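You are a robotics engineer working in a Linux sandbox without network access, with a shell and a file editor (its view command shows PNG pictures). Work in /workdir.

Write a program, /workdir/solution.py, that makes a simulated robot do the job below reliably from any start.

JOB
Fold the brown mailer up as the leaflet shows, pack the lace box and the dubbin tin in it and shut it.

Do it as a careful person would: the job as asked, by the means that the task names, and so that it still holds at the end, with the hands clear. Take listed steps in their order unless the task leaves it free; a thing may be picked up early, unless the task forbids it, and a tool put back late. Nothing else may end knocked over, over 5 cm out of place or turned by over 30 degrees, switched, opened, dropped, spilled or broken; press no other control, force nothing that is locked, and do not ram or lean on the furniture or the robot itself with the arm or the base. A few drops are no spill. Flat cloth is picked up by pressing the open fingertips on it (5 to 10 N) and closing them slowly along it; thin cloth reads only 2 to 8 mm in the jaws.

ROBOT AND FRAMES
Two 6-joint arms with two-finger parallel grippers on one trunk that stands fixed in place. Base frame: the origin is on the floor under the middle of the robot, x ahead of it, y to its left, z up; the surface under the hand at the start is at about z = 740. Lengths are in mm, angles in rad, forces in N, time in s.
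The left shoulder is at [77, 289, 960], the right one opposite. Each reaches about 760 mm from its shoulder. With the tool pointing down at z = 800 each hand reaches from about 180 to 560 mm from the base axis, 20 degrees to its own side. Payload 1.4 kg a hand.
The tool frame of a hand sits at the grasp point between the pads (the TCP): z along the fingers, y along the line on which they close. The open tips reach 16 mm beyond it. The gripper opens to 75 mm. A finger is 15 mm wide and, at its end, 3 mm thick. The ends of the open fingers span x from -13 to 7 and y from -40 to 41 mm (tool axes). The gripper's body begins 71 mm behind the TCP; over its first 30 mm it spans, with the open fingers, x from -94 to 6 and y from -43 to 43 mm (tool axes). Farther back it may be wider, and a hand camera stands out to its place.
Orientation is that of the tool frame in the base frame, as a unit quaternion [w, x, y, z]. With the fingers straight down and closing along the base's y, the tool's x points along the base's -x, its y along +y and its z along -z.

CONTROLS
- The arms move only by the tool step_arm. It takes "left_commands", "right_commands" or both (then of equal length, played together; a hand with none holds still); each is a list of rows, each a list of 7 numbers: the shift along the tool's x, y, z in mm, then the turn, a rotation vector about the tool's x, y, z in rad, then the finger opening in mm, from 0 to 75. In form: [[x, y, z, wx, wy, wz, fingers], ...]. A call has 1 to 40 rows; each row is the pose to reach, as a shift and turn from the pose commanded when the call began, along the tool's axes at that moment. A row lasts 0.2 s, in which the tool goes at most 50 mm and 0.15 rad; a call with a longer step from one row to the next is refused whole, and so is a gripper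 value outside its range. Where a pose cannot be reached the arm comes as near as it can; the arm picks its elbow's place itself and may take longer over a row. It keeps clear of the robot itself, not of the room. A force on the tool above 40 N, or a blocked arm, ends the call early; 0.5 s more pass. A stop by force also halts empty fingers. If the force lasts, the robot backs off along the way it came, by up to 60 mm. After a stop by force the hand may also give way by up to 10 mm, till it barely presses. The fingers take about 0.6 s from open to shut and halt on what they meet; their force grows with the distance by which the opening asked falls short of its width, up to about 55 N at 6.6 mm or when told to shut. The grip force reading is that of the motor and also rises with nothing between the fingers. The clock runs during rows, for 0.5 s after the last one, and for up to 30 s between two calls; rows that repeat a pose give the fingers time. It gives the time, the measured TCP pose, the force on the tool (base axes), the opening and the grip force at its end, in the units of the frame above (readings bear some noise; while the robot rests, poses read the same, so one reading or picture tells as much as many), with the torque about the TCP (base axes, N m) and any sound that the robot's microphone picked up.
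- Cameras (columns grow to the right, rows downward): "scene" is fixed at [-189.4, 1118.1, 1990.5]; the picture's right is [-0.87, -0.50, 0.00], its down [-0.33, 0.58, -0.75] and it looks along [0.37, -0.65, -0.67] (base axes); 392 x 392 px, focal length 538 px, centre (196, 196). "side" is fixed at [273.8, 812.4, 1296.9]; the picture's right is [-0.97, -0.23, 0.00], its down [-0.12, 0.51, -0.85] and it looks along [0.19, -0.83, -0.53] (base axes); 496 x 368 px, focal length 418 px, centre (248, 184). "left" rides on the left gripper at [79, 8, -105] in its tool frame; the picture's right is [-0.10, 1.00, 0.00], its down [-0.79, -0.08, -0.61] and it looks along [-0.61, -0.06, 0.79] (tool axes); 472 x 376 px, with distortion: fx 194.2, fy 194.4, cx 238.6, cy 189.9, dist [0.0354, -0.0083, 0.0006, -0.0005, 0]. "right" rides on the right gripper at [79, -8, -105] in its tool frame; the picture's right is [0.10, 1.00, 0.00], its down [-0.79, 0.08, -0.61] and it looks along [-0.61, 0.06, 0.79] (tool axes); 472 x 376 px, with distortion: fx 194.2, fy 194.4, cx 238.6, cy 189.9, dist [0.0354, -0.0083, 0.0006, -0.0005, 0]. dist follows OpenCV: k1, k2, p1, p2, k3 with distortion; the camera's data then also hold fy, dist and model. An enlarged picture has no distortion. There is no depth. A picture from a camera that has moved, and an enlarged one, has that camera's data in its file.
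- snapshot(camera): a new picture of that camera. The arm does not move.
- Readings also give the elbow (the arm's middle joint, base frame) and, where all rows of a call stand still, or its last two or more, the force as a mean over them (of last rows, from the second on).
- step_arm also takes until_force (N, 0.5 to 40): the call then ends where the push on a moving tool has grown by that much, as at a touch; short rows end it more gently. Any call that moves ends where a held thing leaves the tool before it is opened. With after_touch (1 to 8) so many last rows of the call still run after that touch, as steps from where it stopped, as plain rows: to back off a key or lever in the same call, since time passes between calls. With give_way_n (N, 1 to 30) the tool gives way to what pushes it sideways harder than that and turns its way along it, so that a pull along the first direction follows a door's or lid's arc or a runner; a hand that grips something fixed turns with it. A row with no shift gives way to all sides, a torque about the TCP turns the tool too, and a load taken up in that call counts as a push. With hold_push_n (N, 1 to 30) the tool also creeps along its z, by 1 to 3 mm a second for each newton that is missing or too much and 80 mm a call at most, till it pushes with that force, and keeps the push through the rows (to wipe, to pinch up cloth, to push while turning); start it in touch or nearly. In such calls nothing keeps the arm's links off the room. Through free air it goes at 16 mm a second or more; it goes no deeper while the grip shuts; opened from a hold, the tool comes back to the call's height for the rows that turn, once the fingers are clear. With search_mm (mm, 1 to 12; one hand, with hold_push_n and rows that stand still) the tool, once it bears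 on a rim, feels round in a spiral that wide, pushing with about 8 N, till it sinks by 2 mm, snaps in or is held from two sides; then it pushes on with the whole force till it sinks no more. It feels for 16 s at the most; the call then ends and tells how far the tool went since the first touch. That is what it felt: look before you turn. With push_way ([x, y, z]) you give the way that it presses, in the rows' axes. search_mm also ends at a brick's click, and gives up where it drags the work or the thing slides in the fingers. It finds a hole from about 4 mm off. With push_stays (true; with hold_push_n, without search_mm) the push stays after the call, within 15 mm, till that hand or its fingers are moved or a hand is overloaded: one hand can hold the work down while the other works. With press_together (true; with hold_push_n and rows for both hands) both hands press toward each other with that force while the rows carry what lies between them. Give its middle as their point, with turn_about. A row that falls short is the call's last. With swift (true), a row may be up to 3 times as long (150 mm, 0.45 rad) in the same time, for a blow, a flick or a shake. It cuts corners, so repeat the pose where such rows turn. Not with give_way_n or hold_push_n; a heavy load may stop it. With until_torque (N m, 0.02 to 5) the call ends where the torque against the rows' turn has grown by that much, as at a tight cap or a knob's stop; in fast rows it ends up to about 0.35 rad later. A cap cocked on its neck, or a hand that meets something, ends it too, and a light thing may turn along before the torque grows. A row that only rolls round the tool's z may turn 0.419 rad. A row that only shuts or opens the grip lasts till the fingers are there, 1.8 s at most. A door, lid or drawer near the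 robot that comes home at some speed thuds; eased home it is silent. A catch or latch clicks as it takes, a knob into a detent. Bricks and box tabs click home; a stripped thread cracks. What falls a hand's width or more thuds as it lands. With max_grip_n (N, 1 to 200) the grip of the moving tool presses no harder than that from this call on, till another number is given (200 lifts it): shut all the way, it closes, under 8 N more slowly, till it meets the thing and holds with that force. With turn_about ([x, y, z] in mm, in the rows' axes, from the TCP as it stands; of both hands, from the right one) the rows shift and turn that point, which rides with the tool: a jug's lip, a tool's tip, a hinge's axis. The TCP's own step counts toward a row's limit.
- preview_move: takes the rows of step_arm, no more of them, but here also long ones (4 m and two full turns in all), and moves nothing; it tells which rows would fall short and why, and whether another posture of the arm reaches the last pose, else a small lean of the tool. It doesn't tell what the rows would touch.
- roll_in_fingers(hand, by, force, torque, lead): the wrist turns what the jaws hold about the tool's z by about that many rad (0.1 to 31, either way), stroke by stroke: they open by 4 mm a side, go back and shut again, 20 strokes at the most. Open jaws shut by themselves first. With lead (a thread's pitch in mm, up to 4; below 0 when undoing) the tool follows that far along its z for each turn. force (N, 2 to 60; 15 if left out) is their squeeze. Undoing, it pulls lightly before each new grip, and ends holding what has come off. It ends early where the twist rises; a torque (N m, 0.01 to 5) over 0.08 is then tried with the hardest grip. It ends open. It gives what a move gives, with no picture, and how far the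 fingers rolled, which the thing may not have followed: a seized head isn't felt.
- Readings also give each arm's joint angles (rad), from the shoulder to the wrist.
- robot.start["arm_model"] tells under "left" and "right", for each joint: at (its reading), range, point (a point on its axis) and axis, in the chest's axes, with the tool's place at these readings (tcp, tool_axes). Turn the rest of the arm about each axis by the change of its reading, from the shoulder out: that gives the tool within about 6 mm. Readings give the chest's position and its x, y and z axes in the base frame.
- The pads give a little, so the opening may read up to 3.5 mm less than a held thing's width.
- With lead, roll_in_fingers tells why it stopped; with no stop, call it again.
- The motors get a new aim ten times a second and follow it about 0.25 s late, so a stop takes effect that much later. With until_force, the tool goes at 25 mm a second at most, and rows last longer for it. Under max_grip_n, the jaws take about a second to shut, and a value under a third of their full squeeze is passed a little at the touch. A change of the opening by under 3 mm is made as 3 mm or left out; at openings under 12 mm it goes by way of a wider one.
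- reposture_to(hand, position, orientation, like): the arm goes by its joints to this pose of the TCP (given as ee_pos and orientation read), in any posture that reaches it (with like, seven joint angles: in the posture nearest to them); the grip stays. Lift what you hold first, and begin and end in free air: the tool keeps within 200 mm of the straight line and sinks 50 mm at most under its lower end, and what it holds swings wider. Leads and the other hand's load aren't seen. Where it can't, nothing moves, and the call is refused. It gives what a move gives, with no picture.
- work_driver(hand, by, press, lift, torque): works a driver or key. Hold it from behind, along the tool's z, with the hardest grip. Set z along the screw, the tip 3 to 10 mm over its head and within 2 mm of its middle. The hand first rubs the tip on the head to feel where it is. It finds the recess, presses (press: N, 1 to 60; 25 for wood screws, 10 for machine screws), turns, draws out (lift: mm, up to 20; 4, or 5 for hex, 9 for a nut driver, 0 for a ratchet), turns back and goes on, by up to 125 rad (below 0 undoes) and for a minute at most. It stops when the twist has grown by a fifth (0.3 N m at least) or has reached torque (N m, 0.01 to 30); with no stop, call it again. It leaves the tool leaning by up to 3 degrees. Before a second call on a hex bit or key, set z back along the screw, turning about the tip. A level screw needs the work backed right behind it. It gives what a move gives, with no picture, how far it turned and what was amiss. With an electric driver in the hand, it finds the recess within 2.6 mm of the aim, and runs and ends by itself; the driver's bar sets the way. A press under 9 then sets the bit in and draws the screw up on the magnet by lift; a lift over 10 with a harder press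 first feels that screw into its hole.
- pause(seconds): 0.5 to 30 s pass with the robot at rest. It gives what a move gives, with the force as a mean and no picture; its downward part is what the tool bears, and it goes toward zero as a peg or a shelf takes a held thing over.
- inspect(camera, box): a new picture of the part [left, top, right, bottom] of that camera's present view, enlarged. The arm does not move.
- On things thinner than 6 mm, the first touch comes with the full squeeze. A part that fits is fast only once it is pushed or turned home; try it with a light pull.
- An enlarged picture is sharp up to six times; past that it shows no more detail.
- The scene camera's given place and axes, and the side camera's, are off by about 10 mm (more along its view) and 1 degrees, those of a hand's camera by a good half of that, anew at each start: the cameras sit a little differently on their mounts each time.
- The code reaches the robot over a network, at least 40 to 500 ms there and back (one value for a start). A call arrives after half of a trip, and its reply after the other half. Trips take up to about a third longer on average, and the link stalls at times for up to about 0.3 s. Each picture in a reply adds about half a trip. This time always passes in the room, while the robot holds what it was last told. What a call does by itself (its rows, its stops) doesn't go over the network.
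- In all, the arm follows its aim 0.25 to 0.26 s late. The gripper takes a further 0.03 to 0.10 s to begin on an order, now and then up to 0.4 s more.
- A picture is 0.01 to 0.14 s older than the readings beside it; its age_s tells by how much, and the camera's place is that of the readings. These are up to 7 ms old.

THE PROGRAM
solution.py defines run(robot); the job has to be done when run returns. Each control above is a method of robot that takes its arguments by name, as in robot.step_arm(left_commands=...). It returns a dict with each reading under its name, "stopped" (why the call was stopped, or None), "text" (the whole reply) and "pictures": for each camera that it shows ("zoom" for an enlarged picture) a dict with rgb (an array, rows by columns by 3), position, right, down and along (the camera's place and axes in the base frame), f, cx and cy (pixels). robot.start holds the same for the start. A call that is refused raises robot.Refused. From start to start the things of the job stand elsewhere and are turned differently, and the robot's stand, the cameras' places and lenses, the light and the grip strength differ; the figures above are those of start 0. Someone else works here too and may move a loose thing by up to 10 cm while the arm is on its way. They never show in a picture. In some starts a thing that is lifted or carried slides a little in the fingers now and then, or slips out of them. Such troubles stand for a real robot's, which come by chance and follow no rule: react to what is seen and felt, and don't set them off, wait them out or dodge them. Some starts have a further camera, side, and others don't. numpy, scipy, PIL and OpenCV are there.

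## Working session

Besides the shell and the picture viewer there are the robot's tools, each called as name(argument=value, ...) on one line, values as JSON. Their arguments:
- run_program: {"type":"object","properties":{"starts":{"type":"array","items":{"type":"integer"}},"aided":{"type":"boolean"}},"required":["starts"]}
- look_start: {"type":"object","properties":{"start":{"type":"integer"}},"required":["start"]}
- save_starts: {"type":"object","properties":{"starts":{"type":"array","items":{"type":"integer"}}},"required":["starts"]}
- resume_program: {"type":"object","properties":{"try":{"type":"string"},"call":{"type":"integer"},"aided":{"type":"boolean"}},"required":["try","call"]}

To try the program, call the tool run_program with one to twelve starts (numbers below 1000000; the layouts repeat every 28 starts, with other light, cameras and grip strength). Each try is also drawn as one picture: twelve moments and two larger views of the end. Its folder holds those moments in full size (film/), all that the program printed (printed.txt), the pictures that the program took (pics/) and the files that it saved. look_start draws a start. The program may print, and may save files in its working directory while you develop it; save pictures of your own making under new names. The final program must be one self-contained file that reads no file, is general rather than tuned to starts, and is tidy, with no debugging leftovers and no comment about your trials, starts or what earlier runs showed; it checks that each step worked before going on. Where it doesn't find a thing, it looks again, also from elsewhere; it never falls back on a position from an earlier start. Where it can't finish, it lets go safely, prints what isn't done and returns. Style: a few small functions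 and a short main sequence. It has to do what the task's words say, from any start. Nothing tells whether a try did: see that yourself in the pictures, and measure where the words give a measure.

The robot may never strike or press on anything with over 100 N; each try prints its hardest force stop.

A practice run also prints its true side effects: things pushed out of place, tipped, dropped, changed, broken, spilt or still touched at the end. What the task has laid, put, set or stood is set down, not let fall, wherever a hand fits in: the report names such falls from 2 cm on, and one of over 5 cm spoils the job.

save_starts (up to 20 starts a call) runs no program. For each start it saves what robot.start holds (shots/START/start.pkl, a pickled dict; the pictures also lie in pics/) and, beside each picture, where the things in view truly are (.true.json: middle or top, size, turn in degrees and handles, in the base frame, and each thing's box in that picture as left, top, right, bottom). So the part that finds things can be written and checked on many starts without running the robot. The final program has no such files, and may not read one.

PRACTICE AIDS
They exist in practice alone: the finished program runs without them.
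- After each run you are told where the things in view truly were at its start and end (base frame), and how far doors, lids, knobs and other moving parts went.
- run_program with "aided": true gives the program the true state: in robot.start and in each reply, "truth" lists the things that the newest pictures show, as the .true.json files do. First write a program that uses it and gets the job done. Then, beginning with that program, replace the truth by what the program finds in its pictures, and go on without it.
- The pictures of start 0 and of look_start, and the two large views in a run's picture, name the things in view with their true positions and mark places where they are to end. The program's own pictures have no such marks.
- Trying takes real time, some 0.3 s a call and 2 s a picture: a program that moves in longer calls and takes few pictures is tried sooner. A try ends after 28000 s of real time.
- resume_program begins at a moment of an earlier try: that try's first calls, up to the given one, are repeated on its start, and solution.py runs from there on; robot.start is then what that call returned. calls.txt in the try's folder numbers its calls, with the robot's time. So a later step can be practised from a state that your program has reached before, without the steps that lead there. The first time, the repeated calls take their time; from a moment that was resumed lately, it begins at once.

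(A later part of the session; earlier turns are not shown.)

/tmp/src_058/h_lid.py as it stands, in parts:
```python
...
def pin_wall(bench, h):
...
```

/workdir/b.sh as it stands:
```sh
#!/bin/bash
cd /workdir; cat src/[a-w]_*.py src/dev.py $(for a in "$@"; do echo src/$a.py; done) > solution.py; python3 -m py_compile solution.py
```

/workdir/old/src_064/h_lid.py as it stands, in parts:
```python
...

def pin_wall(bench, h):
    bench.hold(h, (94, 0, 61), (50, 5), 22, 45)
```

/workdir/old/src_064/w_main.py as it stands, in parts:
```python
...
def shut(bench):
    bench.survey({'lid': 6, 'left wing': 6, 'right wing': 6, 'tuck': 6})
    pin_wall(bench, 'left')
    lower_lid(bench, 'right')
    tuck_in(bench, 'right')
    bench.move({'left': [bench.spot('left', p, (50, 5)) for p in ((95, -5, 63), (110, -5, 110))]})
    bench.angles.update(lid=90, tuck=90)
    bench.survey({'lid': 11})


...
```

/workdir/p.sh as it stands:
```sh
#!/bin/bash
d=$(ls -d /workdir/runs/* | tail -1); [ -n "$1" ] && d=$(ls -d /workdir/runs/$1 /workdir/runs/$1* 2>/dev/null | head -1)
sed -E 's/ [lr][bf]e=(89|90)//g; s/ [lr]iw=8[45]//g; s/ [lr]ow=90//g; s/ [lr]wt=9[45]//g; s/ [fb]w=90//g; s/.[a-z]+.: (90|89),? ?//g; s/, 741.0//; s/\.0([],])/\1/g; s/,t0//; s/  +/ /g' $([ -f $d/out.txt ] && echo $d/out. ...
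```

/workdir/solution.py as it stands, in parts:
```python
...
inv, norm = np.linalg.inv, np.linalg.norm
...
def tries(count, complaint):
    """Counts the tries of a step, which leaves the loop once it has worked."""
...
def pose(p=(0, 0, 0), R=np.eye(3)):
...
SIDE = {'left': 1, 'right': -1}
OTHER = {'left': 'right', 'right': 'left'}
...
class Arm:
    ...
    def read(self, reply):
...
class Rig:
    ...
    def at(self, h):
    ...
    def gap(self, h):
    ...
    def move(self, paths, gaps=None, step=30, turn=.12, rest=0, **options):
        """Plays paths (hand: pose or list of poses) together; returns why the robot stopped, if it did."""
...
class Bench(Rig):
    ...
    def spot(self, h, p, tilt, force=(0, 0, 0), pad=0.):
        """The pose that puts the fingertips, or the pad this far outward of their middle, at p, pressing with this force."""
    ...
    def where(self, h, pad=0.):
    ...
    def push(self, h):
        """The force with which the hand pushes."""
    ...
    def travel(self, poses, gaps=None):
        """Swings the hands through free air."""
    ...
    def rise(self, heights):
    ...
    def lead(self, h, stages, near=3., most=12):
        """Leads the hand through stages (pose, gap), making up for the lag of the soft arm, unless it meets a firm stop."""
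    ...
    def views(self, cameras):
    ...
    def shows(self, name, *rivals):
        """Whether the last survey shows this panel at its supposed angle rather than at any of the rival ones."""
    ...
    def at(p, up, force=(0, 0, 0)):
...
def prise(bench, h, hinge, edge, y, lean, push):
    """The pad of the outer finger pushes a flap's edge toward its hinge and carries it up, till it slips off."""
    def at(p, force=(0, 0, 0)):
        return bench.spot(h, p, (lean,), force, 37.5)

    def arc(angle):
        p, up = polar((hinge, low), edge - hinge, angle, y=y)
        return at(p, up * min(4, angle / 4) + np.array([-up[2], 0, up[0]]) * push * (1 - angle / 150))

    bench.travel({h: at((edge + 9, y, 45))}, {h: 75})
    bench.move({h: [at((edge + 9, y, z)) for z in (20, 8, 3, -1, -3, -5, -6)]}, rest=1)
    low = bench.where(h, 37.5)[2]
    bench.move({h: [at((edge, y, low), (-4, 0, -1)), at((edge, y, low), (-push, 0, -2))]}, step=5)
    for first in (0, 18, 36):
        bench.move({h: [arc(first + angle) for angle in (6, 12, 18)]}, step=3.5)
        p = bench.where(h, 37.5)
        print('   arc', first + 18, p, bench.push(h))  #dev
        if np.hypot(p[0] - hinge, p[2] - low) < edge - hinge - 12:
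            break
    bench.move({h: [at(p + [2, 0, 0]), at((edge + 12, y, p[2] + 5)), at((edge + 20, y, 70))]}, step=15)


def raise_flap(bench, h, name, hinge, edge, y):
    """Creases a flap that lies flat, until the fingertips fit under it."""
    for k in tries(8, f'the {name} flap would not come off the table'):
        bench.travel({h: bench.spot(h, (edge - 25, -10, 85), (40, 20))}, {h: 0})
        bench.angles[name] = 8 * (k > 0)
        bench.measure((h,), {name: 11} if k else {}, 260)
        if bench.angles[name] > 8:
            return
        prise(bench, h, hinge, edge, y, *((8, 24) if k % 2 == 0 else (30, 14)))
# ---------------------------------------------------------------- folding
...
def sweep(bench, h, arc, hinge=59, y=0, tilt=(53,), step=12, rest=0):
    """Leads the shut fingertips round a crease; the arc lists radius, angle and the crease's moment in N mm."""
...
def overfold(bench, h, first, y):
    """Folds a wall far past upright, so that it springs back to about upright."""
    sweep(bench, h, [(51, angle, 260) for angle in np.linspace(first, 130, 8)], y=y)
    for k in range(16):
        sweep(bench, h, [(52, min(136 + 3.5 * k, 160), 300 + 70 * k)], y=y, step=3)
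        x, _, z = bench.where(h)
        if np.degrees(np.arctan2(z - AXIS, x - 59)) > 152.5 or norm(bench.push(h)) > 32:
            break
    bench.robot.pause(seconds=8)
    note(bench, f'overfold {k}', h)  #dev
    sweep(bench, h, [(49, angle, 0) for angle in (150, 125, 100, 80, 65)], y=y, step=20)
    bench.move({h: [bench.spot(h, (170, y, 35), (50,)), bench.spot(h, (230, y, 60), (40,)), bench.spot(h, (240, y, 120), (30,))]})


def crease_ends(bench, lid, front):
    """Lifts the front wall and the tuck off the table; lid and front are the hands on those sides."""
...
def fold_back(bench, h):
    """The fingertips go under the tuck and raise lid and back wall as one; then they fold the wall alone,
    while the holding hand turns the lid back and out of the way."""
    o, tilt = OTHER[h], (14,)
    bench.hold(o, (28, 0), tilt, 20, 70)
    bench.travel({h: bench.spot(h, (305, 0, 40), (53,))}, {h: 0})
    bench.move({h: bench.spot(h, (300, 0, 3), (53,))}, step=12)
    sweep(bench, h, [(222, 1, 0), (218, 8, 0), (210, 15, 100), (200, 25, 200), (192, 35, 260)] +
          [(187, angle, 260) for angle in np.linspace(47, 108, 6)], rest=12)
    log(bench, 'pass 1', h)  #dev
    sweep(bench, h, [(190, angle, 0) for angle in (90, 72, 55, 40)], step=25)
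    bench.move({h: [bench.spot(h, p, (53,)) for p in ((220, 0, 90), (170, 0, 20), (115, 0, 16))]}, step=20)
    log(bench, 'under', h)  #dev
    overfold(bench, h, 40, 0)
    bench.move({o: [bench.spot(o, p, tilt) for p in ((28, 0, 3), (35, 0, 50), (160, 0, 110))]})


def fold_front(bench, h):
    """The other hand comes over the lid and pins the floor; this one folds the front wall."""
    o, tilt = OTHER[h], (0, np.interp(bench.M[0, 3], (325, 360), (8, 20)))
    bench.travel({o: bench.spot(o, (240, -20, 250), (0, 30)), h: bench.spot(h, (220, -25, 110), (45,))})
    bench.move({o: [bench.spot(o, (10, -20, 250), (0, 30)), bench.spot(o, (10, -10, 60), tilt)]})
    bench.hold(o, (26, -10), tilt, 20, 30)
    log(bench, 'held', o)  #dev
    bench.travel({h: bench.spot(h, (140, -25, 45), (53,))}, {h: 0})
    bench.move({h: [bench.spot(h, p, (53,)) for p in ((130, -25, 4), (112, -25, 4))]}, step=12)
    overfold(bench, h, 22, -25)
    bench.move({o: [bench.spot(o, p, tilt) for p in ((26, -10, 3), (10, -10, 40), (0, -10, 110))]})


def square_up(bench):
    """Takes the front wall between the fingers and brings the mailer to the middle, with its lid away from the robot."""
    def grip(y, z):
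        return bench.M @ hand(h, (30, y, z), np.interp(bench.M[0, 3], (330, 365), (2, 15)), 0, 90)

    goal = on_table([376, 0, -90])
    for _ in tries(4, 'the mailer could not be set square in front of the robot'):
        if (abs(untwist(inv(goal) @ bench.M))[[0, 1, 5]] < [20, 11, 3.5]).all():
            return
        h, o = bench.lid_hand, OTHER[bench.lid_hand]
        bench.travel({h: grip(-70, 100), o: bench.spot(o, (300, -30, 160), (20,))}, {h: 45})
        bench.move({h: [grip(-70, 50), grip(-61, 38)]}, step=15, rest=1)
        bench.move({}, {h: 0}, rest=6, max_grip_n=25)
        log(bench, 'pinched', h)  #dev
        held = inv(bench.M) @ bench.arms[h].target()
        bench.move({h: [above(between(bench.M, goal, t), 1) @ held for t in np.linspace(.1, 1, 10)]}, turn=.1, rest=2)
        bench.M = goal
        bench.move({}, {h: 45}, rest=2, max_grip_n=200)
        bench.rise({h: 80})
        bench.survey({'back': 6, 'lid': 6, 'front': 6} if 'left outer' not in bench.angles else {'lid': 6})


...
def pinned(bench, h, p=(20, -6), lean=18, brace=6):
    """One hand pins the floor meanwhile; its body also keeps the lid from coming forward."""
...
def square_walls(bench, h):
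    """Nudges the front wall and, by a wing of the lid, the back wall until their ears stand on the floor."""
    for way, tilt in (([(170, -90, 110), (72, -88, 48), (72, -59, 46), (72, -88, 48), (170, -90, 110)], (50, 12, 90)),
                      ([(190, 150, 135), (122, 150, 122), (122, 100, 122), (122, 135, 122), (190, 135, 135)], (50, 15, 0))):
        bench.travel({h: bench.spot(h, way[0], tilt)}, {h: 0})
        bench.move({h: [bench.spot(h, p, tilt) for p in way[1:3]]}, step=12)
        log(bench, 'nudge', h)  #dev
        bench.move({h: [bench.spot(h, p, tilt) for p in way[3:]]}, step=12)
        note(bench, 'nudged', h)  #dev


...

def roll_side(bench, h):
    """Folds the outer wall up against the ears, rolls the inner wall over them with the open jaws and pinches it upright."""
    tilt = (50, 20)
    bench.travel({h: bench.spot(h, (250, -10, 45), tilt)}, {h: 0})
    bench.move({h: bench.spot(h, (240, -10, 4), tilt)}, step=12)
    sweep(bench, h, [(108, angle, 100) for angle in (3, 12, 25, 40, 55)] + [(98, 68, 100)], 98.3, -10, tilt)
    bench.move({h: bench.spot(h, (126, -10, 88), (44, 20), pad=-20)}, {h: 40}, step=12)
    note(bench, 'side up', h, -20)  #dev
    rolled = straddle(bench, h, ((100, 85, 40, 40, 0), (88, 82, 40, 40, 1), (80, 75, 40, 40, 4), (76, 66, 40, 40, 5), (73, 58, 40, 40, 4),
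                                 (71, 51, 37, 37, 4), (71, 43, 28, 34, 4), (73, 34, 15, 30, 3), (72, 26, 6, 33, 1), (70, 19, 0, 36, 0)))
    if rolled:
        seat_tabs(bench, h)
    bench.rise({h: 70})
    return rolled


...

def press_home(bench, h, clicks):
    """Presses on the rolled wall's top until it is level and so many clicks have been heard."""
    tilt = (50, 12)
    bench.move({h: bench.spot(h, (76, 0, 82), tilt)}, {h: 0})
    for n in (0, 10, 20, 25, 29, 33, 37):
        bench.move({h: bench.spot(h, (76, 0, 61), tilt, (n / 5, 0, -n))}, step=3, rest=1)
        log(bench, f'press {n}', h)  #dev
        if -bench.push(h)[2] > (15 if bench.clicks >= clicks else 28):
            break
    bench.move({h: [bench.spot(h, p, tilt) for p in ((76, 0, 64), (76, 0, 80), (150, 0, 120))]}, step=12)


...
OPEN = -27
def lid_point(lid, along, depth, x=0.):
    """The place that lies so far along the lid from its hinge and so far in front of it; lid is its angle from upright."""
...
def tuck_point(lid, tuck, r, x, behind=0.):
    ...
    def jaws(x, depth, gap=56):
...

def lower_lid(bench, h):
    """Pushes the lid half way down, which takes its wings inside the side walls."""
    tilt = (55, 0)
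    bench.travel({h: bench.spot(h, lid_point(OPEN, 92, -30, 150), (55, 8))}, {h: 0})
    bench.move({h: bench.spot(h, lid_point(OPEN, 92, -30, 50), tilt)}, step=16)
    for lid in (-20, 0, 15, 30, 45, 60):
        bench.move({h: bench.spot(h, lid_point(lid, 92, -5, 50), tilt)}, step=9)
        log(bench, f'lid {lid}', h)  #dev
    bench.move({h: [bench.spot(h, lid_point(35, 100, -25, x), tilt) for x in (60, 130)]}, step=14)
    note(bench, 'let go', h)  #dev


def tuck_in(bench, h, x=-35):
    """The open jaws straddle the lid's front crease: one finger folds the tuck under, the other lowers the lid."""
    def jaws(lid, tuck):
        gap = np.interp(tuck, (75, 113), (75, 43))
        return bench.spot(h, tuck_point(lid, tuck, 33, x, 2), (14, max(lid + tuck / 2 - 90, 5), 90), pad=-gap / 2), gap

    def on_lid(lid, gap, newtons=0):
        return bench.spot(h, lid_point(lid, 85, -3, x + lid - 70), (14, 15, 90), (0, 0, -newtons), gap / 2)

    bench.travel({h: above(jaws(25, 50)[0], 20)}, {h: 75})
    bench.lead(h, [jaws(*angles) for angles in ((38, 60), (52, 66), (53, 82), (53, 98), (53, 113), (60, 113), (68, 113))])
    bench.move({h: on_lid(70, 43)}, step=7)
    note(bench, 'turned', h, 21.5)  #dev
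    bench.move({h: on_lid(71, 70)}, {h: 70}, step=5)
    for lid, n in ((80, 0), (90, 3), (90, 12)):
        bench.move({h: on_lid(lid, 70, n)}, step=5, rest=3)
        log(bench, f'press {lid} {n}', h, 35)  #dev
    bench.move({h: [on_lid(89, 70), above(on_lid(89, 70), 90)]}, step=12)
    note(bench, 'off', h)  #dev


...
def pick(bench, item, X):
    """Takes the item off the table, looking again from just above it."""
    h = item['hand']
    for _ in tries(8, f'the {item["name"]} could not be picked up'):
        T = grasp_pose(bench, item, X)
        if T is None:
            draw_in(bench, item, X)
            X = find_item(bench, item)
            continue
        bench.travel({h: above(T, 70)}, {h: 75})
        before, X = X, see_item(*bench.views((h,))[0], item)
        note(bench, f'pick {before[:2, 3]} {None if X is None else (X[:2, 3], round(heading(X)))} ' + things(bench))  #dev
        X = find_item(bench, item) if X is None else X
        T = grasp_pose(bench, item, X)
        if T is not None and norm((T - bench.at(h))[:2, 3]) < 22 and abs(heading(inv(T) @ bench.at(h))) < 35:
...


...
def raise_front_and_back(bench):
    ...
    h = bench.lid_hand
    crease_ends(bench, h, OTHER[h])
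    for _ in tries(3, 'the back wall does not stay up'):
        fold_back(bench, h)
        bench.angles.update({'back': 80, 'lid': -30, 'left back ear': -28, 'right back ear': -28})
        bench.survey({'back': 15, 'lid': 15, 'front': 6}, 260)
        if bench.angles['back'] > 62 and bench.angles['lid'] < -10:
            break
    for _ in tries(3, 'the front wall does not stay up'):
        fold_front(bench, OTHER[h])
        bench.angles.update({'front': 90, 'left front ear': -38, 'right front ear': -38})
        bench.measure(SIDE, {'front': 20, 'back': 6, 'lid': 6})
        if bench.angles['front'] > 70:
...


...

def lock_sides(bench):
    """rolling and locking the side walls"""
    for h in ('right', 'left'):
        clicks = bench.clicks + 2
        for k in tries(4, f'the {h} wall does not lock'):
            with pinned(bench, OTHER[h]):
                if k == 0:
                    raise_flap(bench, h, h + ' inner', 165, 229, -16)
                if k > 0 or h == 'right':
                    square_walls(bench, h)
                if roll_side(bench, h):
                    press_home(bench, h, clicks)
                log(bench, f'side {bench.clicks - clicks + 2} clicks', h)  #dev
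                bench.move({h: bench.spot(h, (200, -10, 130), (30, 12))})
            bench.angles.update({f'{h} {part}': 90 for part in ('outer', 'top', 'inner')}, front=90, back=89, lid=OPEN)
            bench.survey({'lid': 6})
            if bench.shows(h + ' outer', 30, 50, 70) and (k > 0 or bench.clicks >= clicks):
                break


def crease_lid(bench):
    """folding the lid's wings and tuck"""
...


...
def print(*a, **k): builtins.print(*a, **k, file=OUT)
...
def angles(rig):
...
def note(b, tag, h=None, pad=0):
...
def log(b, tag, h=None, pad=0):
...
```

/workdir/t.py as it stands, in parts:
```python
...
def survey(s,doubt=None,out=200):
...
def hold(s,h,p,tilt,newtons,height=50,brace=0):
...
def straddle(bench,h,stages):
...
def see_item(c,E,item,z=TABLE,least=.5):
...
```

```bash
cd /workdir && for s in 3 8 9 21 22 24 26 27; do echo "start $s: $(./p.sh 065_start$s | grep -B1 '== shut' | head -1 | cut -c1-70) | $(./p.sh 065_start$s | grep survey | tail -1 | cut -c1-110)"; done; ./p.sh 065_start8 | sed -n '/== raise_front/,/under/p' | cut -c1-150; for s in 3 9 15 16 17 21 22 24 26 27; do ./p.sh 065_start$s | grep -E "seen.*\{'(f|t|ri|li)': -?[0-9]+\}" | sed -E "s/.*(\{[^}]*\}).*/\1/" | tr '\n' ' '; echo; done; cat t.py; cat dry.py | head -80
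```

```text
start 3:  survey [374.7 0.3] -89.9 [] 0.05 #541 M[379, 3],-90 liw=88 llw=91 lwt |  survey [374.4 -3.7] -90.2 [('lid', 89), ('tuck', 86)] 0.04 #585 M[379, 1],-90 liw=88 llw=91 lwt=92 riw=86 rlw
start 8:  survey [375.4 -5.9] -88.9 [] 0.06 #593 M[389, -7],-90 llw=93 rlw=93 |  survey [374.4 -9.3] -89.6 [('lid', 89), ('tuck', 86)] 0.04 #637 M[389, -8],-89 liw=86 llw=93 rlw=93
start 9:  survey [383. 8.3] -90.1 [] 0.07 #562 M[390, 12],-90 llw=93 rlw=94 |  survey [380.8 6.2] -90.2 [('lid', 88), ('tuck', 87)] 0.04 #605 M[390, 11],-90 llw=93 rlw=94
start 21:  survey [375.8 5.2] -90.0 [] 0.04 #547 M[371, 6],-90 llw=90 riw=86 rlw |  survey [375.9 2.6] -90.4 [('lid', 88), ('tuck', 86)] 0.03 #592 M[370, 5],-90 llw=90 riw=86 rlw=93
start 22:  survey [379.7 -7.5] -89.0 [] 0.06 #619 M[393, -4],-89 llw=92 riw=86 r |  survey [378.9 -9.5] -89.2 [('lid', 89), ('tuck', 86)] 0.04 #663 M[393, -5],-89 llw=92 riw=86 rlw=93
start 24:  survey [376.1 -2.7] -89.9 [] 0.05 #549 M[377, -16],-92 liw=89 llw=90  |  survey [375. -5.] -91.0 [('lid', 88), ('tuck', 88)] 0.04 #594 M[377, -17],-91 liw=89 llw=90 lwt=90 rlw=93
start 26:  survey [378.5 7.4] -90.5 [] 0.04 #531 M[380, 12],-90 llw=90 rlw=94 |  survey [377.1 5.2] -90.9 [('lid', 88), ('tuck', 86)] 0.04 #576 M[379, 11],-90 llw=90 rlw=94
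start 27:  survey [373.5 -4.9] -90.2 [] 0.07 #551 M[392, 0],-90 liw=88 llw=92 lw |  survey [373. -6.1] -91.0 [('lid', 88), ('tuck', 87)] 0.05 #593 M[392, 0],-90 liw=88 llw=92 lwt=91 riw=89 rlw=
== raise_front_and_back 115 222 cpu 13
 seen #132 [366.7 -39.1] -0.9 {} | true M[378, -39],-1 
 arc 18 [119.4 -29.3 13.4] [-14. -0.2 1.8]
 arc 36 [ 77.2 -19.8 30.5] [-0.5 -0.4 0.7]
 seen #140 [369.2 -41. ] -1.5 {'f': 6} | true M[378, -39],-1 fw=8
 arc 18 [105.5 -27.2 18.1] [-2.9 0.5 3.3]
 arc 36 [100. -27.6 32.4] [-2. 1. 3.2]
 arc 54 [ 92.2 -28. 43. ] [-2.6 1.1 3.4]
 seen #149 [369. -40.2] -1.2 {'f': 24} | true M[378, -39],-1 fw=24
 seen #166 [359.6 -33.3] -0.8 {} | true M[374, -34, 742],-1 fw=24
 arc 18 [288.6 -0.9 9.8] [-11.1 1.1 2.6]
 arc 36 [283.8 -0.6 24.1] [-10.6 0.1 -0.9]
 arc 54 [245.1 1.9 36.1] [-0.5 -0.1 0.5]
 seen #175 [362.3 -34.2] -1.0 {'t': 9} | true M[374, -34, 742],-1 fw=24 tf=10
pass 1 #190 [ 5. -3.2 177.6] F [-1.3 1.4 0.2] g0 M[362, -47],-2 fw=24
under #192 [114.9 -1.2 17.6] F [-0. -1.2 0.1] g0 M[362, -47],-2 fw=24 tf=10
{'f': 8} {'f': 24} {'t': 7} {'t': 12} {'ri': 11} {'li': 19} 
{'f': 18} {'t': 16} {'ri': 10} {'li': 10} 
{'f': 3} {'f': 23} {'t': 7} {'t': 10} {'ri': 17} {'li': 13} 
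{'f': 17} {'t': 9} {'ri': 11} {'li': 11} 
{'f': 17} {'t': 2} {'t': 2} {'t': 3} {'t': 2} {'t': 7} {'t': 23} {'ri': 9} {'li': 10} 
{'f': 8} {'t': 6} {'t': 10} {'ri': 9} {'li': 29} 
{'f': 17} {'t': -3} {'t': -3} {'t': 18} {'ri': 2} {'ri': 8} {'ri': 11} {'li': 23} 
{'f': 6} {'f': 24} {'t': 11} {'ri': 20} {'li': 11} 
{'f': 18} {'t': 17} {'ri': 9} {'li': 12} 
{'f': 10} {'t': 11} {'ri': 10} {'li': 17} 
exec(open('/workdir/dry.py').read())
import sys
def meas(s,hands=None,doubt=None,near=0):
    for k in doubt or {}:
        if k.endswith('inner') or k in ('front','tuck'): s.angles[k]=max(s.angles.get(k,0),12)
    return [(None,None)]
Dry.measure=meas
def survey(s,doubt=None,out=200):
    s.travel({h: s.spot(h, (out, -30, 130), (15,)) for h in SIDE})
    if doubt and doubt.get('lid')==25: s.angles['lid']=90
    if 'fix' in vars(s): s.M=s.fix
Dry.survey=survey; Dry.shows=lambda *a: True; Dry.views=lambda s,c: [(None,None)]
_hold=Bench.hold
def hold(s,h,p,tilt,newtons,height=50,brace=0):
    try: _hold(s,h,p,tilt,newtons-5,height,brace)
    except Failed as e:
        if "pinned" not in str(e): raise
Dry.hold=hold
def straddle(bench,h,stages):
    for x, z, lean, gap, down in stages: bench.move({h: bench.spot(h, np.array([x,-10,z]), (lean, 20), (0, 0, -down), -gap / 2)}, {h: gap}, step=8, turn=.08)
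    bench.clicks+=2
    return True
def holds(b,item): return True
def find_item(b,item): return pose((*item['waits'],TABLE))
def see_item(c,E,item,z=TABLE,least=.5):
    if z==TABLE: return find_item(0,item)
    if z==TABLE+CARD: return b.M@pose((-SIDE[item['hand']]*item['way'][-1],0,0))
if __name__=='__main__':
  for ax,far,head,*off in eval(sys.argv[1]):
    print('=====',ax,far,head,off)
    b = Dry(on_table([ax,-40 if head==0 else 40,head]),1); b.far=far; b.lim=int(sys.argv[3]) if len(sys.argv)>3 else 10; b.put(left=((200, -30, 130), (15,)), right=((200, -30, 130), (15,)))
    for step in eval(sys.argv[2]):
        if off: b.M=b.fix=on_table(np.array([376, 0, -90])+off); b.angles['lid']=OPEN
        try: step(b)
        except Failed as e: print('FAILED',step.__name__,e,[f'{t.name}:{t.lineno}' for t in __import__('traceback').extract_tb(e.__traceback__)][1:-2])
"""Offline run of bench functions against the clearance model (dev only)."""
exec(open('/workdir/kit.py').read())
import inspect
L, R = 'left', 'right'
def note(*a, **k): pass
log = note
def things(b): return ''
SOFT0 = SOFTNESS.copy()
class Dry(Bench):
    def __init__(s, M, soft=False):
        global SOFTNESS
        SOFTNESS = SOFT0 * soft; s.soft = soft
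        st = pickle.load(open('/workdir/shots/0/start.pkl', 'rb'))
        s.arms = {h: Arm(h, st) for h in SIDE}; s.M = M; s.angles = {}; s.sets = [{}]; s.lim = 12; s.skip = (); s.n = s.clicks = 0; s.reply = dict(st, stopped=None); s.on = True; s.near, s.far, s.series, s.need = 200, 740, [], {}; s.robot = type('R', (), dict(pause=lambda **k: 0))
    def at(s, h): return s.arms[h].target()
    def force(s, h): return np.zeros(3)
    def measure(s, *a, **k): return 1.
    def put(s, **hands):
        for h, (p, t) in hands.items(): s.arms[h].command = s.arms[h].aim(s.spot(h, p, t)); s.arms[h].gap = 0
    def play(s, rows, options):
        s.n += 1; n = len(next(iter(rows.values()))); worst = {}; prev = None; mg = 9
        for k in range(n):
            for h in rows: s.arms[h].command = rows[h][k]
            if not s.on: continue
            T = {h: s.arms[h].target() for h in SIDE}
            if prev is not None and all(abs(T[h] - prev[h]).max() < 1e-6 for h in SIDE): continue
            prev = T; qs = {h: Q(h, T[h])[0] for h in SIDE}; mg = min([mg] + [Q(h, T[h])[1] for h in rows])
            for h in rows:
                P = apply(rows[h][k] @ TIP, HULL); v = np.maximum(P[:, 0] - 160, P[:, 2] - 880).min()
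                if v < worst.get(h[0] + 'BODY', (s.lim,))[0]: worst[h[0] + 'BODY'] = v, k, 0
                P = np.vstack(list(cloud(SIDE[h], qs[h], s.arms[h].gap).values())); v = s.far - (P[:, 0] - (P[:, 2] - 740) * .5).max()
                if v < worst.get(h[0] + 'LEAF', (s.lim,))[0]: worst[h[0] + 'LEAF'] = v, k, 0
            for i, a in enumerate(s.sets[:1] if s.soft else s.sets):
                for key, v in clearances(qs, {h: s.arms[h].gap for h in SIDE}, None if s.soft else s.M, a).items():
                    if key[0] == 'L': v -= 25
                    elif s.soft or 'platform' in key or key[0] not in [h[0] for h in rows] or 'finger-table' in key and v > 2: continue
                    if v < worst.get(key, (s.lim,))[0] and not any(w in key for w in s.skip): worst[key] = v, k, i
        f = [x for x in inspect.stack()[1:] if x.function not in ('move', 'travel', 'rise', 'sweep', 'hold', 'follow')][0]
        if (worst or mg < .16) and (f.function, f.lineno, tuple(worst)) != getattr(s, 'was', 0): print(f'{f.function}:{f.lineno} n{n} m{mg:.2f}', ' '.join(f'{k}={v[0]:.0f}@{v[1]}s{v[2]}' for k, v in sorted(worst.items(), key=lambda kv: kv[1])[:5]))
        s.was = f.function, f.lineno, tuple(worst)
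A, B = on_table([370, -40, 0]), on_table([400, 0, -90])
```

```bash
cd /workdir && for s in 17 22 3 21; do echo "start $s"; ./p.sh 065_start$s | sed -n '/== raise_front/,/pass 1/p' | cut -c1-150; done; ./p.sh 065_start22 | sed -n '/== lock_sides/,/nudge/p' | cut -c1-170
```

```text
start 17
== raise_front_and_back 148 336 cpu 16
 seen #163 [379.6 -38.7] -0.0 {} | true M[383, -47],-1 
 arc 18 [119.3 -19.2 10.8] [-15.4 -0.4 0.3]
 arc 36 [113.9 -19.2 26.4] [-13.6 -0. -1.1]
 arc 54 [104.5 -19. 40. ] [-11.1 -0.1 -4.6]
 seen #172 [380.1 -39.5] -0.2 {'f': 17} | true M[383, -47],-1 fw=16
 seen #189 [375. -34.1] 0.3 {} | true M[381, -44, 742],-1 fw=16
 arc 18 [244. 6.3 16.4] [-0.5 -0.6 -0.4]
 seen #196 [374.3 -34.2] 0.1 {'t': 2} | true M[381, -43, 742],-1 fw=16
 arc 18 [268.4 -3.9 22.5] [-0.4 -0.3 1. ]
 seen #203 [374.9 -33.3] 0.1 {'t': 2} | true M[381, -43, 742],-1 fw=16
 arc 18 [251.5 2.1 12.8] [-0.5 -1.2 0.8]
 seen #210 [373.2 -33. ] 0.2 {'t': 3} | true M[381, -43, 742],-1 fw=16
 arc 18 [267.1 -4. 23.3] [-0.5 -0.3 1.1]
 seen #217 [374.9 -33.5] 0.1 {'t': 2} | true M[381, -43, 742],-1 fw=16
 arc 18 [288.3 -3.1 11.6] [-12.1 1.6 2.4]
 arc 36 [249. 3.9 26.8] [ 0. -0.9 -0.5]
 seen #225 [374. -34.1] -0.0 {'t': 7} | true M[381, -43, 742],-1 fw=16 tf=5
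 arc 18 [285.9 -3.2 14.2] [-5. -1.2 2.2]
 arc 36 [277.7 -2.6 29.3] [-3.5 -0.9 1.9]
 arc 54 [268. -3.6 39.4] [-3.5 0.7 2.5]
 seen #234 [373.4 -35.7] -0.1 {'t': 23} | true M[381, -43, 742],-1 fw=16 tf=24
pass 1 #248 [ 2.7 -4. 176. ] F [-2.1 2.2 -1.3] g0 M[380, -45],-1 bw=100 fw=16 l=9 tf=26
start 22
== raise_front_and_back 155 346 cpu 20
 seen #171 [364.8 -36.6] -2.0 {} | true M[377, -32],-2 
 arc 18 [117.7 -27.5 14.8] [-12.5 0.2 1.4]
 arc 36 [110.6 -28.9 31. ] [-10.6 1. -2. ]
 arc 54 [ 99.4 -26.8 44.3] [-9.3 -1.4 -2.9]
 seen #180 [364.8 -36.5] -2.5 {'f': 17} | true M[377, -32],-2 fw=20
 seen #197 [361.2 -31.5] -1.7 {} | true M[374, -28, 742],-2 fw=20
 arc 18 [249.1 3.5 13.3] [-0.1 0.2 0.7]
 seen #204 [364.8 -31.9] -1.8 {'t': -3} | true M[374, -28, 742],-2 fw=20
 arc 18 [265.8 -0.7 21.7] [-0.4 -0.5 0.9]
 seen #211 [365.7 -32.3] -1.7 {'t': -3} | true M[374, -28, 742],-2 fw=20 tf=1
 arc 18 [289.1 4.7 11.5] [-14.5 -1.4 1.3]
 arc 36 [282.3 3.8 26.3] [-9.7 0.1 -0.4]
 arc 54 [272.9 4.1 38.2] [-8.7 -0.3 -2.2]
 seen #220 [361.3 -34.5] -2.1 {'t': 18} | true M[374, -28, 742],-2 fw=20 tf=21
pass 1 #236 [ 2.1 -0.4 182.5] F [-1.3 -0.8 -2. ] g0 M[371, -36],-1 bw=97 fw=20 l=10 tf=25
start 3
== raise_front_and_back 103 212 cpu 13
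 seen #120 [327.9 30.8] -179.8 {} | true M[330, 34],-179 
 arc 18 [119.2 -31.5 13.6] [-12.8 2.3 2.2]
 arc 36 [111.3 -30.4 31.1] [-11.3 0.1 -1.4]
 arc 54 [ 64.5 -17.2 44.9] [-0.6 1.9 -0.7]
 seen #129 [327.9 30.9] -179.6 {'f': 8} | true M[330, 34],-179 fw=10
 arc 18 [105.4 -28.5 20.2] [-2.9 1.5 2.7]
 arc 36 [100.7 -26.6 34.2] [-1.9 -0.5 5.1]
 arc 54 [ 92.9 -27.3 44.1] [-2.3 0.2 5. ]
 seen #138 [327.9 30.8] -179.8 {'f': 24} | true M[330, 35],-179 fw=25
 seen #154 [321.2 23.2] 180.0 {} | true M[327, 28, 742],-179 fw=25
 arc 18 [288.6 0.2 10.4] [-13.1 0.3 2.7]
 arc 36 [283.2 -0.1 25.1] [-11.2 0.3 -0.4]
 arc 54 [244. 8. 37.4] [ 1.3 -1.1 0.4]
 seen #163 [324.3 24.6] -179.9 {'t': 7} | true M[327, 28, 742],-179 fw=25 tf=11
 arc 18 [275.7 -1.7 15.1] [-1.3 0.2 5. ]
 seen #170 [324.5 23.7] 179.7 {'t': 12} | true M[327, 28, 742],-179 fw=25 tf=13
pass 1 #184 [ 4.3 -2.5 178.7] F [-1.3 0.1 -0.6] g0 M[326, 31],-179 bw=99 fw=25 l=9 tf=16
start 21
== raise_front_and_back 115 245 cpu 15
 seen #131 [373.2 32.1] 179.8 {} | true M[366, 34],180 
 arc 18 [118.3 -31.3 13.1] [-13.5 0.8 1.9]
 arc 36 [112.1 -31.8 29. ] [-12.3 1.7 -0.6]
 arc 54 [ 63.6 -16. 42.6] [-0.2 -1. 0.3]
 seen #140 [373.7 33.1] -180.0 {'f': 8} | true M[366, 34],180 fw=9
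 seen #157 [371.5 27.4] 179.4 {} | true M[365, 32, 742],180 fw=9
 arc 18 [289.3 -0.6 9.9] [-13.3 -0.2 1.6]
 arc 36 [283.4 -0.6 24.1] [-10.5 0.5 -0.9]
 arc 54 [243. 6.7 36.4] [0.3 0.7 0.2]
 seen #166 [371.9 27.3] 179.3 {'t': 6} | true M[365, 32, 742],180 fw=9 tf=9
 arc 18 [276.9 -2.3 13.9] [-2. 0.3 4.2]
 seen #173 [372.2 28.1] 179.4 {'t': 10} | true M[365, 32, 742],180 fw=9 tf=12
pass 1 #188 [ 5. -1.5 179.8] F [-0.9 1.2 -0.9] g0 M[365, 33],180 bw=99 fw=9 l=9 tf=14
== lock_sides 335 749 cpu 28
 seen #347 [376.8 -8. ] -88.8 {} | true M[392, 0],-89 bw=77 fw=84 l=-33 lbe=87 lfe=86 rbe=84 rfe=87
 arc 18 [221.1 -12.7 15.4] [-10.6 0.1 -1.2]
 arc 36 [213.8 -12. 31.1] [-10. -1.4 -2.5]
 arc 54 [177.8 -11.6 42.7] [-0.9 -0.1 1.1]
 seen #356 [375.6 -7.9] -88.5 {'ri': 2} | true M[391, 0],-89 bw=77 fw=84 l=-33 lbe=87 lfe=86 rbe=84 rfe=87 riw=6 rwt=-2
 arc 18 [204.3 -17.8 21.3] [-0.2 0.3 1.7]
 seen #363 [376.4 -7.9] -88.9 {'ri': 8} | true M[391, 0],-89 bw=77 fw=84 l=-33 lbe=87 lfe=86 rbe=84 rfe=87 riw=8 rwt=1
 arc 18 [219.9 -14.5 15.3] [-11.8 -0.3 -2.3]
 arc 36 [188.8 -12.8 31. ] [-2.1 -0.1 -0. ]
 seen #371 [375.8 -7.7] -88.8 {'ri': 11} | true M[391, 0],-89 bw=77 fw=84 l=-33 lbe=87 lfe=86 rbe=84 rfe=87 riw=11 rwt=2
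nudge #373 [ 71.4 -60.3 46.7] F [ 0.7 2.2 -0.4] g0 M[391, 0],-89 bw=77 fw=88 l=-33 lbe=87 lfe=86 rbe=84 rfe=87 riw=11 rwt=2
```

```bash
cd /workdir && python3 lg.py 065_start17 190 224 l 37.5 | cut -d'|' -f1; echo; python3 lg.py 065_start22 198 218 l 37.5 | cut -d'|' -f1; echo; python3 lg.py 065_start3 155 162 r 37.5 | cut -d'|' -f1
```

```text
190 [302.8  -1.9  46.9] [-0.8  0.8 -0.4] 75 
191 [303.3  -1.9  -2.8] [-0.4 -0.6 -1.1] 75 
192 [244.8   4.9   0.6] [-0.4  0.1  0.3] 75 
193 [244.    6.3  16.4] [-0.5 -0.6 -0.4] 75 
194 [313.3  -2.2  70.2] [ 0.7 -1.   0.6] 75 
195 [298.7 -12.3  61.8] [ 0.2 -2.1  1.2] 0 
197 [302.9  -2.2  48.3] [0.4 0.3 0.3] 75 
198 [302.9  -2.5  -2. ] [ 0.1  0.2 -1. ] 75 
199 [270.5  -2.6   6.7] [-0.5 -0.6 -0.7] 75 
200 [268.4  -3.9  22.5] [-0.4 -0.3  1. ] 75 
201 [313.   -1.3  70.4] [-0.2 -1.2  0.9] 75 
202 [299.4 -11.3  61.3] [-0.9 -1.5  0.6] 0 
204 [303.2  -1.1  47.7] [-0.4  0.6 -0.4] 75 
205 [303.3  -2.2  -3.2] [ 0.6 -0.2 -0.5] 75 
206 [289.8  -2.   -2.6] [-15.3  -0.2   0.3] 75 
207 [251.5   2.1  12.8] [-0.5 -1.2  0.8] 75 
208 [314.4  -1.9  70.7] [ 0.9 -0.6  1.8] 75 
209 [298.3 -13.2  61.4] [ 0.7 -0.7 -0.1] 0 
211 [302.   -2.5  47.6] [ 0.7  1.5 -0. ] 75 
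212 [302.9  -2.3  -2.7] [ 0.7  0.3 -0.8] 75 
213 [270.8  -4.3   5.6] [-0.1  1.3 -0.5] 75 
214 [267.1  -4.   23.3] [-0.5 -0.3  1.1] 75 
215 [311.9  -3.1  69.9] [ 0.3 -0.2  1. ] 75 
216 [298.9 -11.3  61.2] [-1.1 -1.   0.3] 0 
218 [302.9  -1.1  46.9] [-0.1  0.8 -0. ] 75 
219 [303.7  -3.3  -3.8] [ 0.1  0.5 -0.1] 75 
220 [289.8  -2.3  -3.3] [-14.4  -0.4   0.1] 75 
221 [288.3  -3.1  11.6] [-12.1   1.6   2.4] 75 
222 [249.    3.9  26.8] [ 0.  -0.9 -0.5] 75 
223 [312.8  -2.5  70.1] [0.7 0.5 0.7] 75 
224 [297.9 -12.3  62.6] [ 0.  -1.9  0.2] 0 

198 [301.4   2.4  46.6] [-0.6  0.3 -0.6] 75 
199 [301.5   1.8  -3.9] [-1.   0.5 -0.3] 75 
200 [290.6   2.6  -3.2] [-16.4   1.8  -1.3] 75 
201 [249.1   3.5  13.3] [-0.1  0.2  0.7] 75 
202 [312.3   2.   68.7] [-0.1  0.1  0.2] 75 
203 [298.   -8.3  61.1] [-1.5 -1.   0.6] 0 
205 [300.9   2.3  47. ] [ 0.8  1.4 -0.9] 75 
206 [301.4   3.2  -3.6] [-0.9 -1.  -3.7] 75 
207 [290.6   1.5  -3. ] [-8.4  0.8 -1.1] 75 
208 [265.8  -0.7  21.7] [-0.4 -0.5  0.9] 75 
209 [310.9   1.9  69.9] [ 1.  -0.3  1.3] 75 
210 [297.4  -6.9  61.4] [-0.1 -1.9  0.5] 0 
212 [301.6   1.5  46.1] [-0.4  1.9 -0. ] 75 
213 [301.9   4.7  -4. ] [-0.2 -1.5 -1.4] 75 
214 [291.1   3.9  -3.2] [-16.3   0.4   0.8] 75 
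215 [289.1   4.7  11.5] [-14.5  -1.4   1.3] 75 
216 [282.3   3.8  26.3] [-9.7  0.1 -0.4] 75 
217 [272.9   4.1  38.2] [-8.7 -0.3 -2.2] 75 
218 [313.8   2.   68.7] [-0.2 -0.2 -0. ] 75 

155 [302.5  -0.5  44.8] [-0.2  1.4 -0.6] 75 
156 [302.1   1.   -4.2] [ 0.7 -1.4 -6.1] 75 
157 [290.6  -1.5  -4.3] [-14.9   1.5   0.9] 75 
158 [288.6   0.2  10.4] [-13.1   0.3   2.7] 75 
159 [283.2  -0.1  25.1] [-11.2   0.3  -0.4] 75 
160 [244.    8.   37.4] [ 1.3 -1.1  0.4] 75 
161 [313.4   1.2  67.6] [-0.2 -0.7  0.1] 75 
162 [298.2  -9.8  59.7] [-0.7 -1.6  1.3] 0 
```

```bash
cd /workdir && python3 - <<'E'
import re
def sub(f, a, b, n=1):
    s = open(f).read(); assert s.count(a) >= 1, (f, a); assert n != 1 or s.count(a) == 1, (f, a, s.count(a)); open(f, 'w').write(s.replace(a, b))
F, G, H, I, W = (f'src/{n}.py' for n in ('f_bench', 'g_fold', 'h_lid', 'i_pack', 'w_main'))
# prise: feel for the table
sub(F, '''    bench.move({h: [at((edge + 9, y, z)) for z in (20, 8, 3, -1, -3, -5, -6)]}, rest=1)
    low = bench.where(h, 37.5)[2]
    bench.move({h: [at((edge, y, low), (-4, 0, -1)), at((edge, y, low), (-push, 0, -2))]}, step=5)
''', '''    bench.move({h: [at((edge + 9, y, z)) for z in (20, 8, 3, -1, -3)]})
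    for z in (-6, -8, -10, -12):
        bench.move({h: at((edge + 9, y, z))}, step=2, rest=1)
        if bench.push(h)[2] < -3:
            break
    low = bench.where(h, 37.5)[2]
    bench.move({h: [at((edge, y, low), (-4, 0, -3)), at((edge, y, low), (-push, 0, -3))]}, step=5)
    log(bench, f'  low {z} {low:.1f}', h, 37.5)  #dev
''')
sub(F, '''        if bench.angles[name] > 8:
            return
''', '''        if bench.angles[name] > (10.5 if k == 1 else 8):
            return
''')
sub(F, "for k in tries(8, f'the {name} flap", "for k in tries(10, f'the {name} flap")
# walls
sub(G, '''    """Folds a wall far past upright, so that it springs back to about upright."""''', '''    """Folds a wall far past upright, so that it springs back to about upright; tells whether the wall was felt."""''')
sub(G, '''    bench.robot.pause(seconds=8)
''', '''    felt = norm(bench.push(h)) > 5
    bench.robot.pause(seconds=8)
''')
sub(G, '''bench.spot(h, (240, y, 120), (30,))]})
''', '''bench.spot(h, (240, y, 120), (30,))]})
    return felt
''')
sub(G, '''    bench.move({h: bench.spot(h, (300, 0, 3), (53,))}, step=12)
    sweep(bench, h, [(222, 1, 0),''', '''    bench.move({h: bench.spot(h, (303, 0, -2), (53,))}, step=12)
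    sweep(bench, h, [(224, 0, 0),''')
sub(G, '''    overfold(bench, h, 40, 0)
    bench.move({o: [bench.spot(o, p, tilt) for p in ((28, 0, 3), (35, 0, 50), (160, 0, 110))]})
''', '''    felt = overfold(bench, h, 40, 0)
    bench.move({o: [bench.spot(o, p, tilt) for p in ((28, 0, 3), (35, 0, 50), (160, 0, 110))]})
    return felt
''')
sub(G, "((130, -25, 4), (112, -25, 4))", "((132, -25, -2), (112, -25, -1))")
sub(G, '''    overfold(bench, h, 22, -25)
    bench.move({o: [bench.spot(o, p, tilt) for p in ((26, -10, 3), (10, -10, 40), (0, -10, 110))]})
''', '''    felt = overfold(bench, h, 22, -25)
    bench.move({o: [bench.spot(o, p, tilt) for p in ((26, -10, 3), (10, -10, 40), (0, -10, 110))]})
    return felt
''')
sub(G, "[(190, 150, 135), (122, 150, 122), (122, 100, 122), (122, 135, 122), (190, 135, 135)]", "[(190, 150, 115), (122, 155, 92), (122, 122, 116), (122, 100, 122), (122, 135, 122), (190, 135, 135)]")
sub(G, "for p in way[1:3]]}", "for p in way[1:-2]]}")
sub(G, "for p in way[3:]]}", "for p in way[-2:]]}")
a = open(G).read(); i, j = a.index('def roll_side'), a.index('def press_home')
open(G, 'w').write(a[:i] + '''def raise_side(bench, h):
    """The fingertips go under the flat side flap and stand it up against the ears; the jaws open round its top."""
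    tilt = (50, 20)
    bench.travel({h: bench.spot(h, (250, -10, 45), tilt)}, {h: 0})
    bench.move({h: bench.spot(h, (242, -10, -2), tilt)}, step=12)
    sweep(bench, h, [(108, angle, 100) for angle in (1, 12, 25, 40, 55)] + [(98, 68, 100)], 98.3, -10, tilt)
    bench.move({h: bench.spot(h, (126, -10, 88), (44, 20), pad=-20)}, {h: 40}, step=12)
    note(bench, 'side up', h, -20)  #dev
    straddle(bench, h, ((100, 85, 40, 40, 0), (88, 82, 40, 40, 1)))


def catch_side(bench, h):
    """The open jaws go round a side flap that is curled already, and the outer finger stands it up."""
    way = [bench.spot(h, (x, -10, z), (52, 20), pad=37.5) for x, z in ((205, 50), (195, 2), (148, 2), (140, 20), (124, 36), (106, 44))]
    bench.travel({h: way[0]}, {h: 75})
    bench.move({h: way[1:]}, step=10)
    note(bench, 'caught', h, 37.5)  #dev


def roll_side(bench, h):
    """Rolls the inner wall over the ears with the open jaws and seats it; tells whether the jaws met it."""
    clicks = bench.clicks + 2
    rolled = straddle(bench, h, ((80, 75, 40, 40, 4), (76, 66, 40, 40, 5), (73, 58, 40, 40, 4), (71, 51, 37, 37, 4),
                                 (71, 43, 28, 34, 4), (73, 34, 15, 30, 3), (72, 26, 6, 33, 1), (70, 19, 0, 36, 0)))
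    seated = rolled and seat_tabs(bench, h, clicks)
    bench.rise({h: 70})
    if seated:
        press_home(bench, h, clicks)
    bench.move({h: bench.spot(h, (200, -10, 130), (30, 12))})
    return seated or not rolled


def seat_tabs(bench, h, clicks):
    """Pinches the rolled wall upright, then eases the grip while pushing down, so that the pads stroke its tabs into their slots."""
    tilt = (0, 20)
    bench.move({h: [bench.spot(h, (95, -10, z), tilt) for z in (19, 22)]}, {h: 0}, step=3, rest=6)
    log(bench, 'pinched', h)  #dev
    pinched = bench.gap(h) > 5
    for grip in (200, 26, 19, 13) * pinched:
        bench.move({h: bench.spot(h, (95, -10, 21), tilt, (0, 0, -22))}, step=3, rest=3, max_grip_n=grip)
        log(bench, f'grip {grip}', h)  #dev
        if bench.clicks >= clicks:
            break
    bench.move({h: bench.spot(h, bench.where(h), tilt)}, step=5)
    bench.move({}, {h: 30}, rest=3, max_grip_n=200)
    return pinched


''' + a[j:])
# lid
sub(H, '''def lower_lid(bench, h):''', '''def pin_wall(bench, h):
    """Nudges a side wall, which shows just where it stands, and pins the mailer by that wall's narrow top."""
    tilt = (50, 5)
    for k in tries(4, 'the mailer could not be pinned by its side wall'):
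        bench.travel({h: bench.spot(h, (125, 0, 80), tilt)}, {h: 0})
        bench.move({h: [bench.spot(h, (x, 0, 46), tilt) for x in (114, 96)]}, step=8, rest=1)
        bench.M = bench.M @ pose((SIDE[h] * (101 - bench.where(h)[0]), 0, 0))
        log(bench, 'nudged', h)  #dev
        bench.move({h: [bench.spot(h, (108, 0, z), tilt) for z in (50, 75)]}, step=12)
        with suppress(Failed):
            return bench.hold(h, (92.5 - k, 0, 61), tilt, 19, 14)


def raise_lid(bench, h):
    """Lifts a lid that has sprung half open, with the fingertips under its tuck."""
    lid = bench.angles['lid']
    way = [lid_point(lid, 124, 42, x) for x in (140, 66)] + [lid_point(a, 124, 24, 66) for a in np.linspace(lid - 6, 0, 6)] + [lid_point(12, 124, 34, 140)]
    bench.travel({h: bench.spot(h, way[0], (55, 10))}, {h: 0})
    bench.move({h: [bench.spot(h, p, (55, 10)) for p in way[1:]]}, step=12)
    note(bench, 'raised', h)  #dev


def lower_lid(bench, h):''')
sub(H, '''        gap = np.interp(tuck, (75, 113), (75, 43))
        return bench.spot(h, tuck_point(lid, tuck, 33, x, 2), (14, max(lid + tuck / 2 - 90, 5), 90), pad=-gap / 2), gap
''', '''        gap, push = np.interp(tuck, (75, 113, 126), (75, 43, 36)), np.interp(tuck, (66, 100), (0, 3))
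        return bench.spot(h, tuck_point(lid, tuck, 33, x, 2), (14, max(lid + tuck / 2 - 90, 5), 90), (0, push, 0), -gap / 2), gap
''')
sub(H, '''    bench.lead(h, [jaws(*angles) for angles in ((38, 60), (52, 66), (53, 82), (53, 98), (53, 113), (60, 113), (68, 113))])
''', '''    bench.lead(h, [jaws(*angles) for angles in ((38, 60), (51, 66), (52, 82), (52, 98), (52, 111))])
    for more in (0, 6):
        if bench.lead(h, [jaws(lid, tuck + more) for lid, tuck in ((53, 119), (60, 117), (68, 113))], most=10):
            break
''')
sub(I, '''        before, X = X, see_item(*bench.views((h,))[0], item)
        note(bench, f'pick {before[:2, 3]} {None''', '''        X = see_item(*bench.views((h,))[0], item)
        note(bench, f'pick {T[:2, 3]} {None''')
sub(W, '''    crease_ends(bench, h, OTHER[h])
    for _ in tries(3, 'the back wall does not stay up'):
        fold_back(bench, h)
        bench.angles.update({'back': 80, 'lid': -30, 'left back ear': -28, 'right back ear': -28})
        bench.survey({'back': 15, 'lid': 15, 'front': 6}, 260)
        if bench.angles['back'] > 62 and bench.angles['lid'] < -10:
            break
    for _ in tries(3, 'the front wall does not stay up'):
        fold_front(bench, OTHER[h])
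        bench.angles.update({'front': 90, 'left front ear': -38, 'right front ear': -38})
        bench.measure''', '''    for _ in tries(4, 'the back wall does not stay up'):
        if bench.angles.get('back', 0) < 15:
            crease_ends(bench, h, OTHER[h])
        if fold_back(bench, h):
            bench.angles.update({'back': 80, 'lid': -30, 'left back ear': -28, 'right back ear': -28})
        bench.survey({'back': 15, 'lid': 15, 'front': 6}, 260)
        if bench.angles['back'] > 62 and bench.angles['lid'] < -10:
            break
    for _ in tries(4, 'the front wall does not stay up'):
        if fold_front(bench, OTHER[h]):
            bench.angles.update({'front': 90, 'left front ear': -38, 'right front ear': -38})
        bench.measure''')
a = open(W).read(); i, j = a.index('def lock_sides'), a.index('def crease_lid')
open(W, 'w').write(a[:i] + '''def lock_sides(bench):
    """rolling and locking the side walls"""
    for h in ('right', 'left'):
        parts, before, curled = [f'{h} {part}' for part in ('outer', 'top', 'inner')], bench.clicks, False
        for k in tries(5, f'the {h} wall does not lock'):
            with pinned(bench, OTHER[h]):
                if not curled:
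                    raise_flap(bench, h, h + ' inner', 165, 229, -16)
                if k > 0 or h == 'right':
                    square_walls(bench, h)
                (catch_side if curled else raise_side)(bench, h)
                curled = roll_side(bench, h) or curled
                log(bench, f'side {bench.clicks - before} clicks', h)  #dev
            shape = (90, 90, 90) if bench.clicks > before else (50, 40, 65) if curled else (0, 0, 8)
            bench.angles.update(zip(parts, shape), front=90, back=89, lid=OPEN)
            bench.survey({'lid': 6, parts[0]: 20} if bench.clicks == before else {'lid': 6})
            if bench.clicks >= before + 2 and bench.shows(parts[0], 30, 50, 70):
                break


''' + a[j:])
sub(W, '''        square_up(bench)
        bench.hold('left', (94, 0, 61), (50, 5), 22, 45)
        if bench.angles['lid'] < 15:
            lower_lid(bench, 'right')
''', '''        pin_wall(bench, 'left')
        if 35 < bench.angles['lid'] < 70:
            raise_lid(bench, 'right')
        if bench.angles['lid'] < 70:
            lower_lid(bench, 'right')
''')
E
cat > fin.sh <<'E'
#!/bin/bash
cd /workdir; python3 - <<'P'
import glob, re
s = '\n\n\n'.join(open(f).read().strip('\n') for f in sorted(glob.glob('src/[a-w]_*.py')))
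s = '\n'.join(l for l in s.split('\n') if not l.endswith('#dev')) + '\n'
open('solution.py', 'w').write(s)
P
python3 -m py_compile solution.py; grep -nE '\b(log|note|things)\(|#dev|open\(' solution.py; grep -c 'print(' solution.py; python3 -m pyflakes solution.py 2>/dev/null; wc solution.py
E
chmod +x fin.sh; ./fin.sh; ./b.sh x_all
python3 t.py "[(370,740,0,0,0,0),(370,740,0,11,0,0),(370,740,0,-11,0,3)]" "[lambda b: (b.hold('left',(20,-6),(18,15),23,130,6), square_walls(b,'right'), catch_side(b,'right'), roll_side(b,'right'), park(b) if 0 else 0), lambda b:(b.put(left=((200, -30, 130), (15,)), right=((200, -30, 130), (15,))), pin_wall(b,'left'), b.angles.update(lid=53), raise_lid(b,'right'), lower_lid(b,'right'), tuck_in(b,'right'))]" 10 2>&1 | cut -c1-200 | head -70
```

```text
331:    red, _, blue = np.log(rgb / rgb[..., 1:2]).T
2
 1515 10135 71900 solution.py
===== 370 740 0 [0, 0, 0]
raise_lid:77 n8 m0.59 rBODY=9@7s0
raise_lid:78 n27 m0.54 rBODY=9@0s0
===== 370 740 0 [11, 0, 0]
===== 370 740 0 [-11, 0, 3]
raise_lid:77 n7 m0.58 rBODY=9@6s0
raise_lid:78 n27 m0.56 rBODY=9@1s0
```

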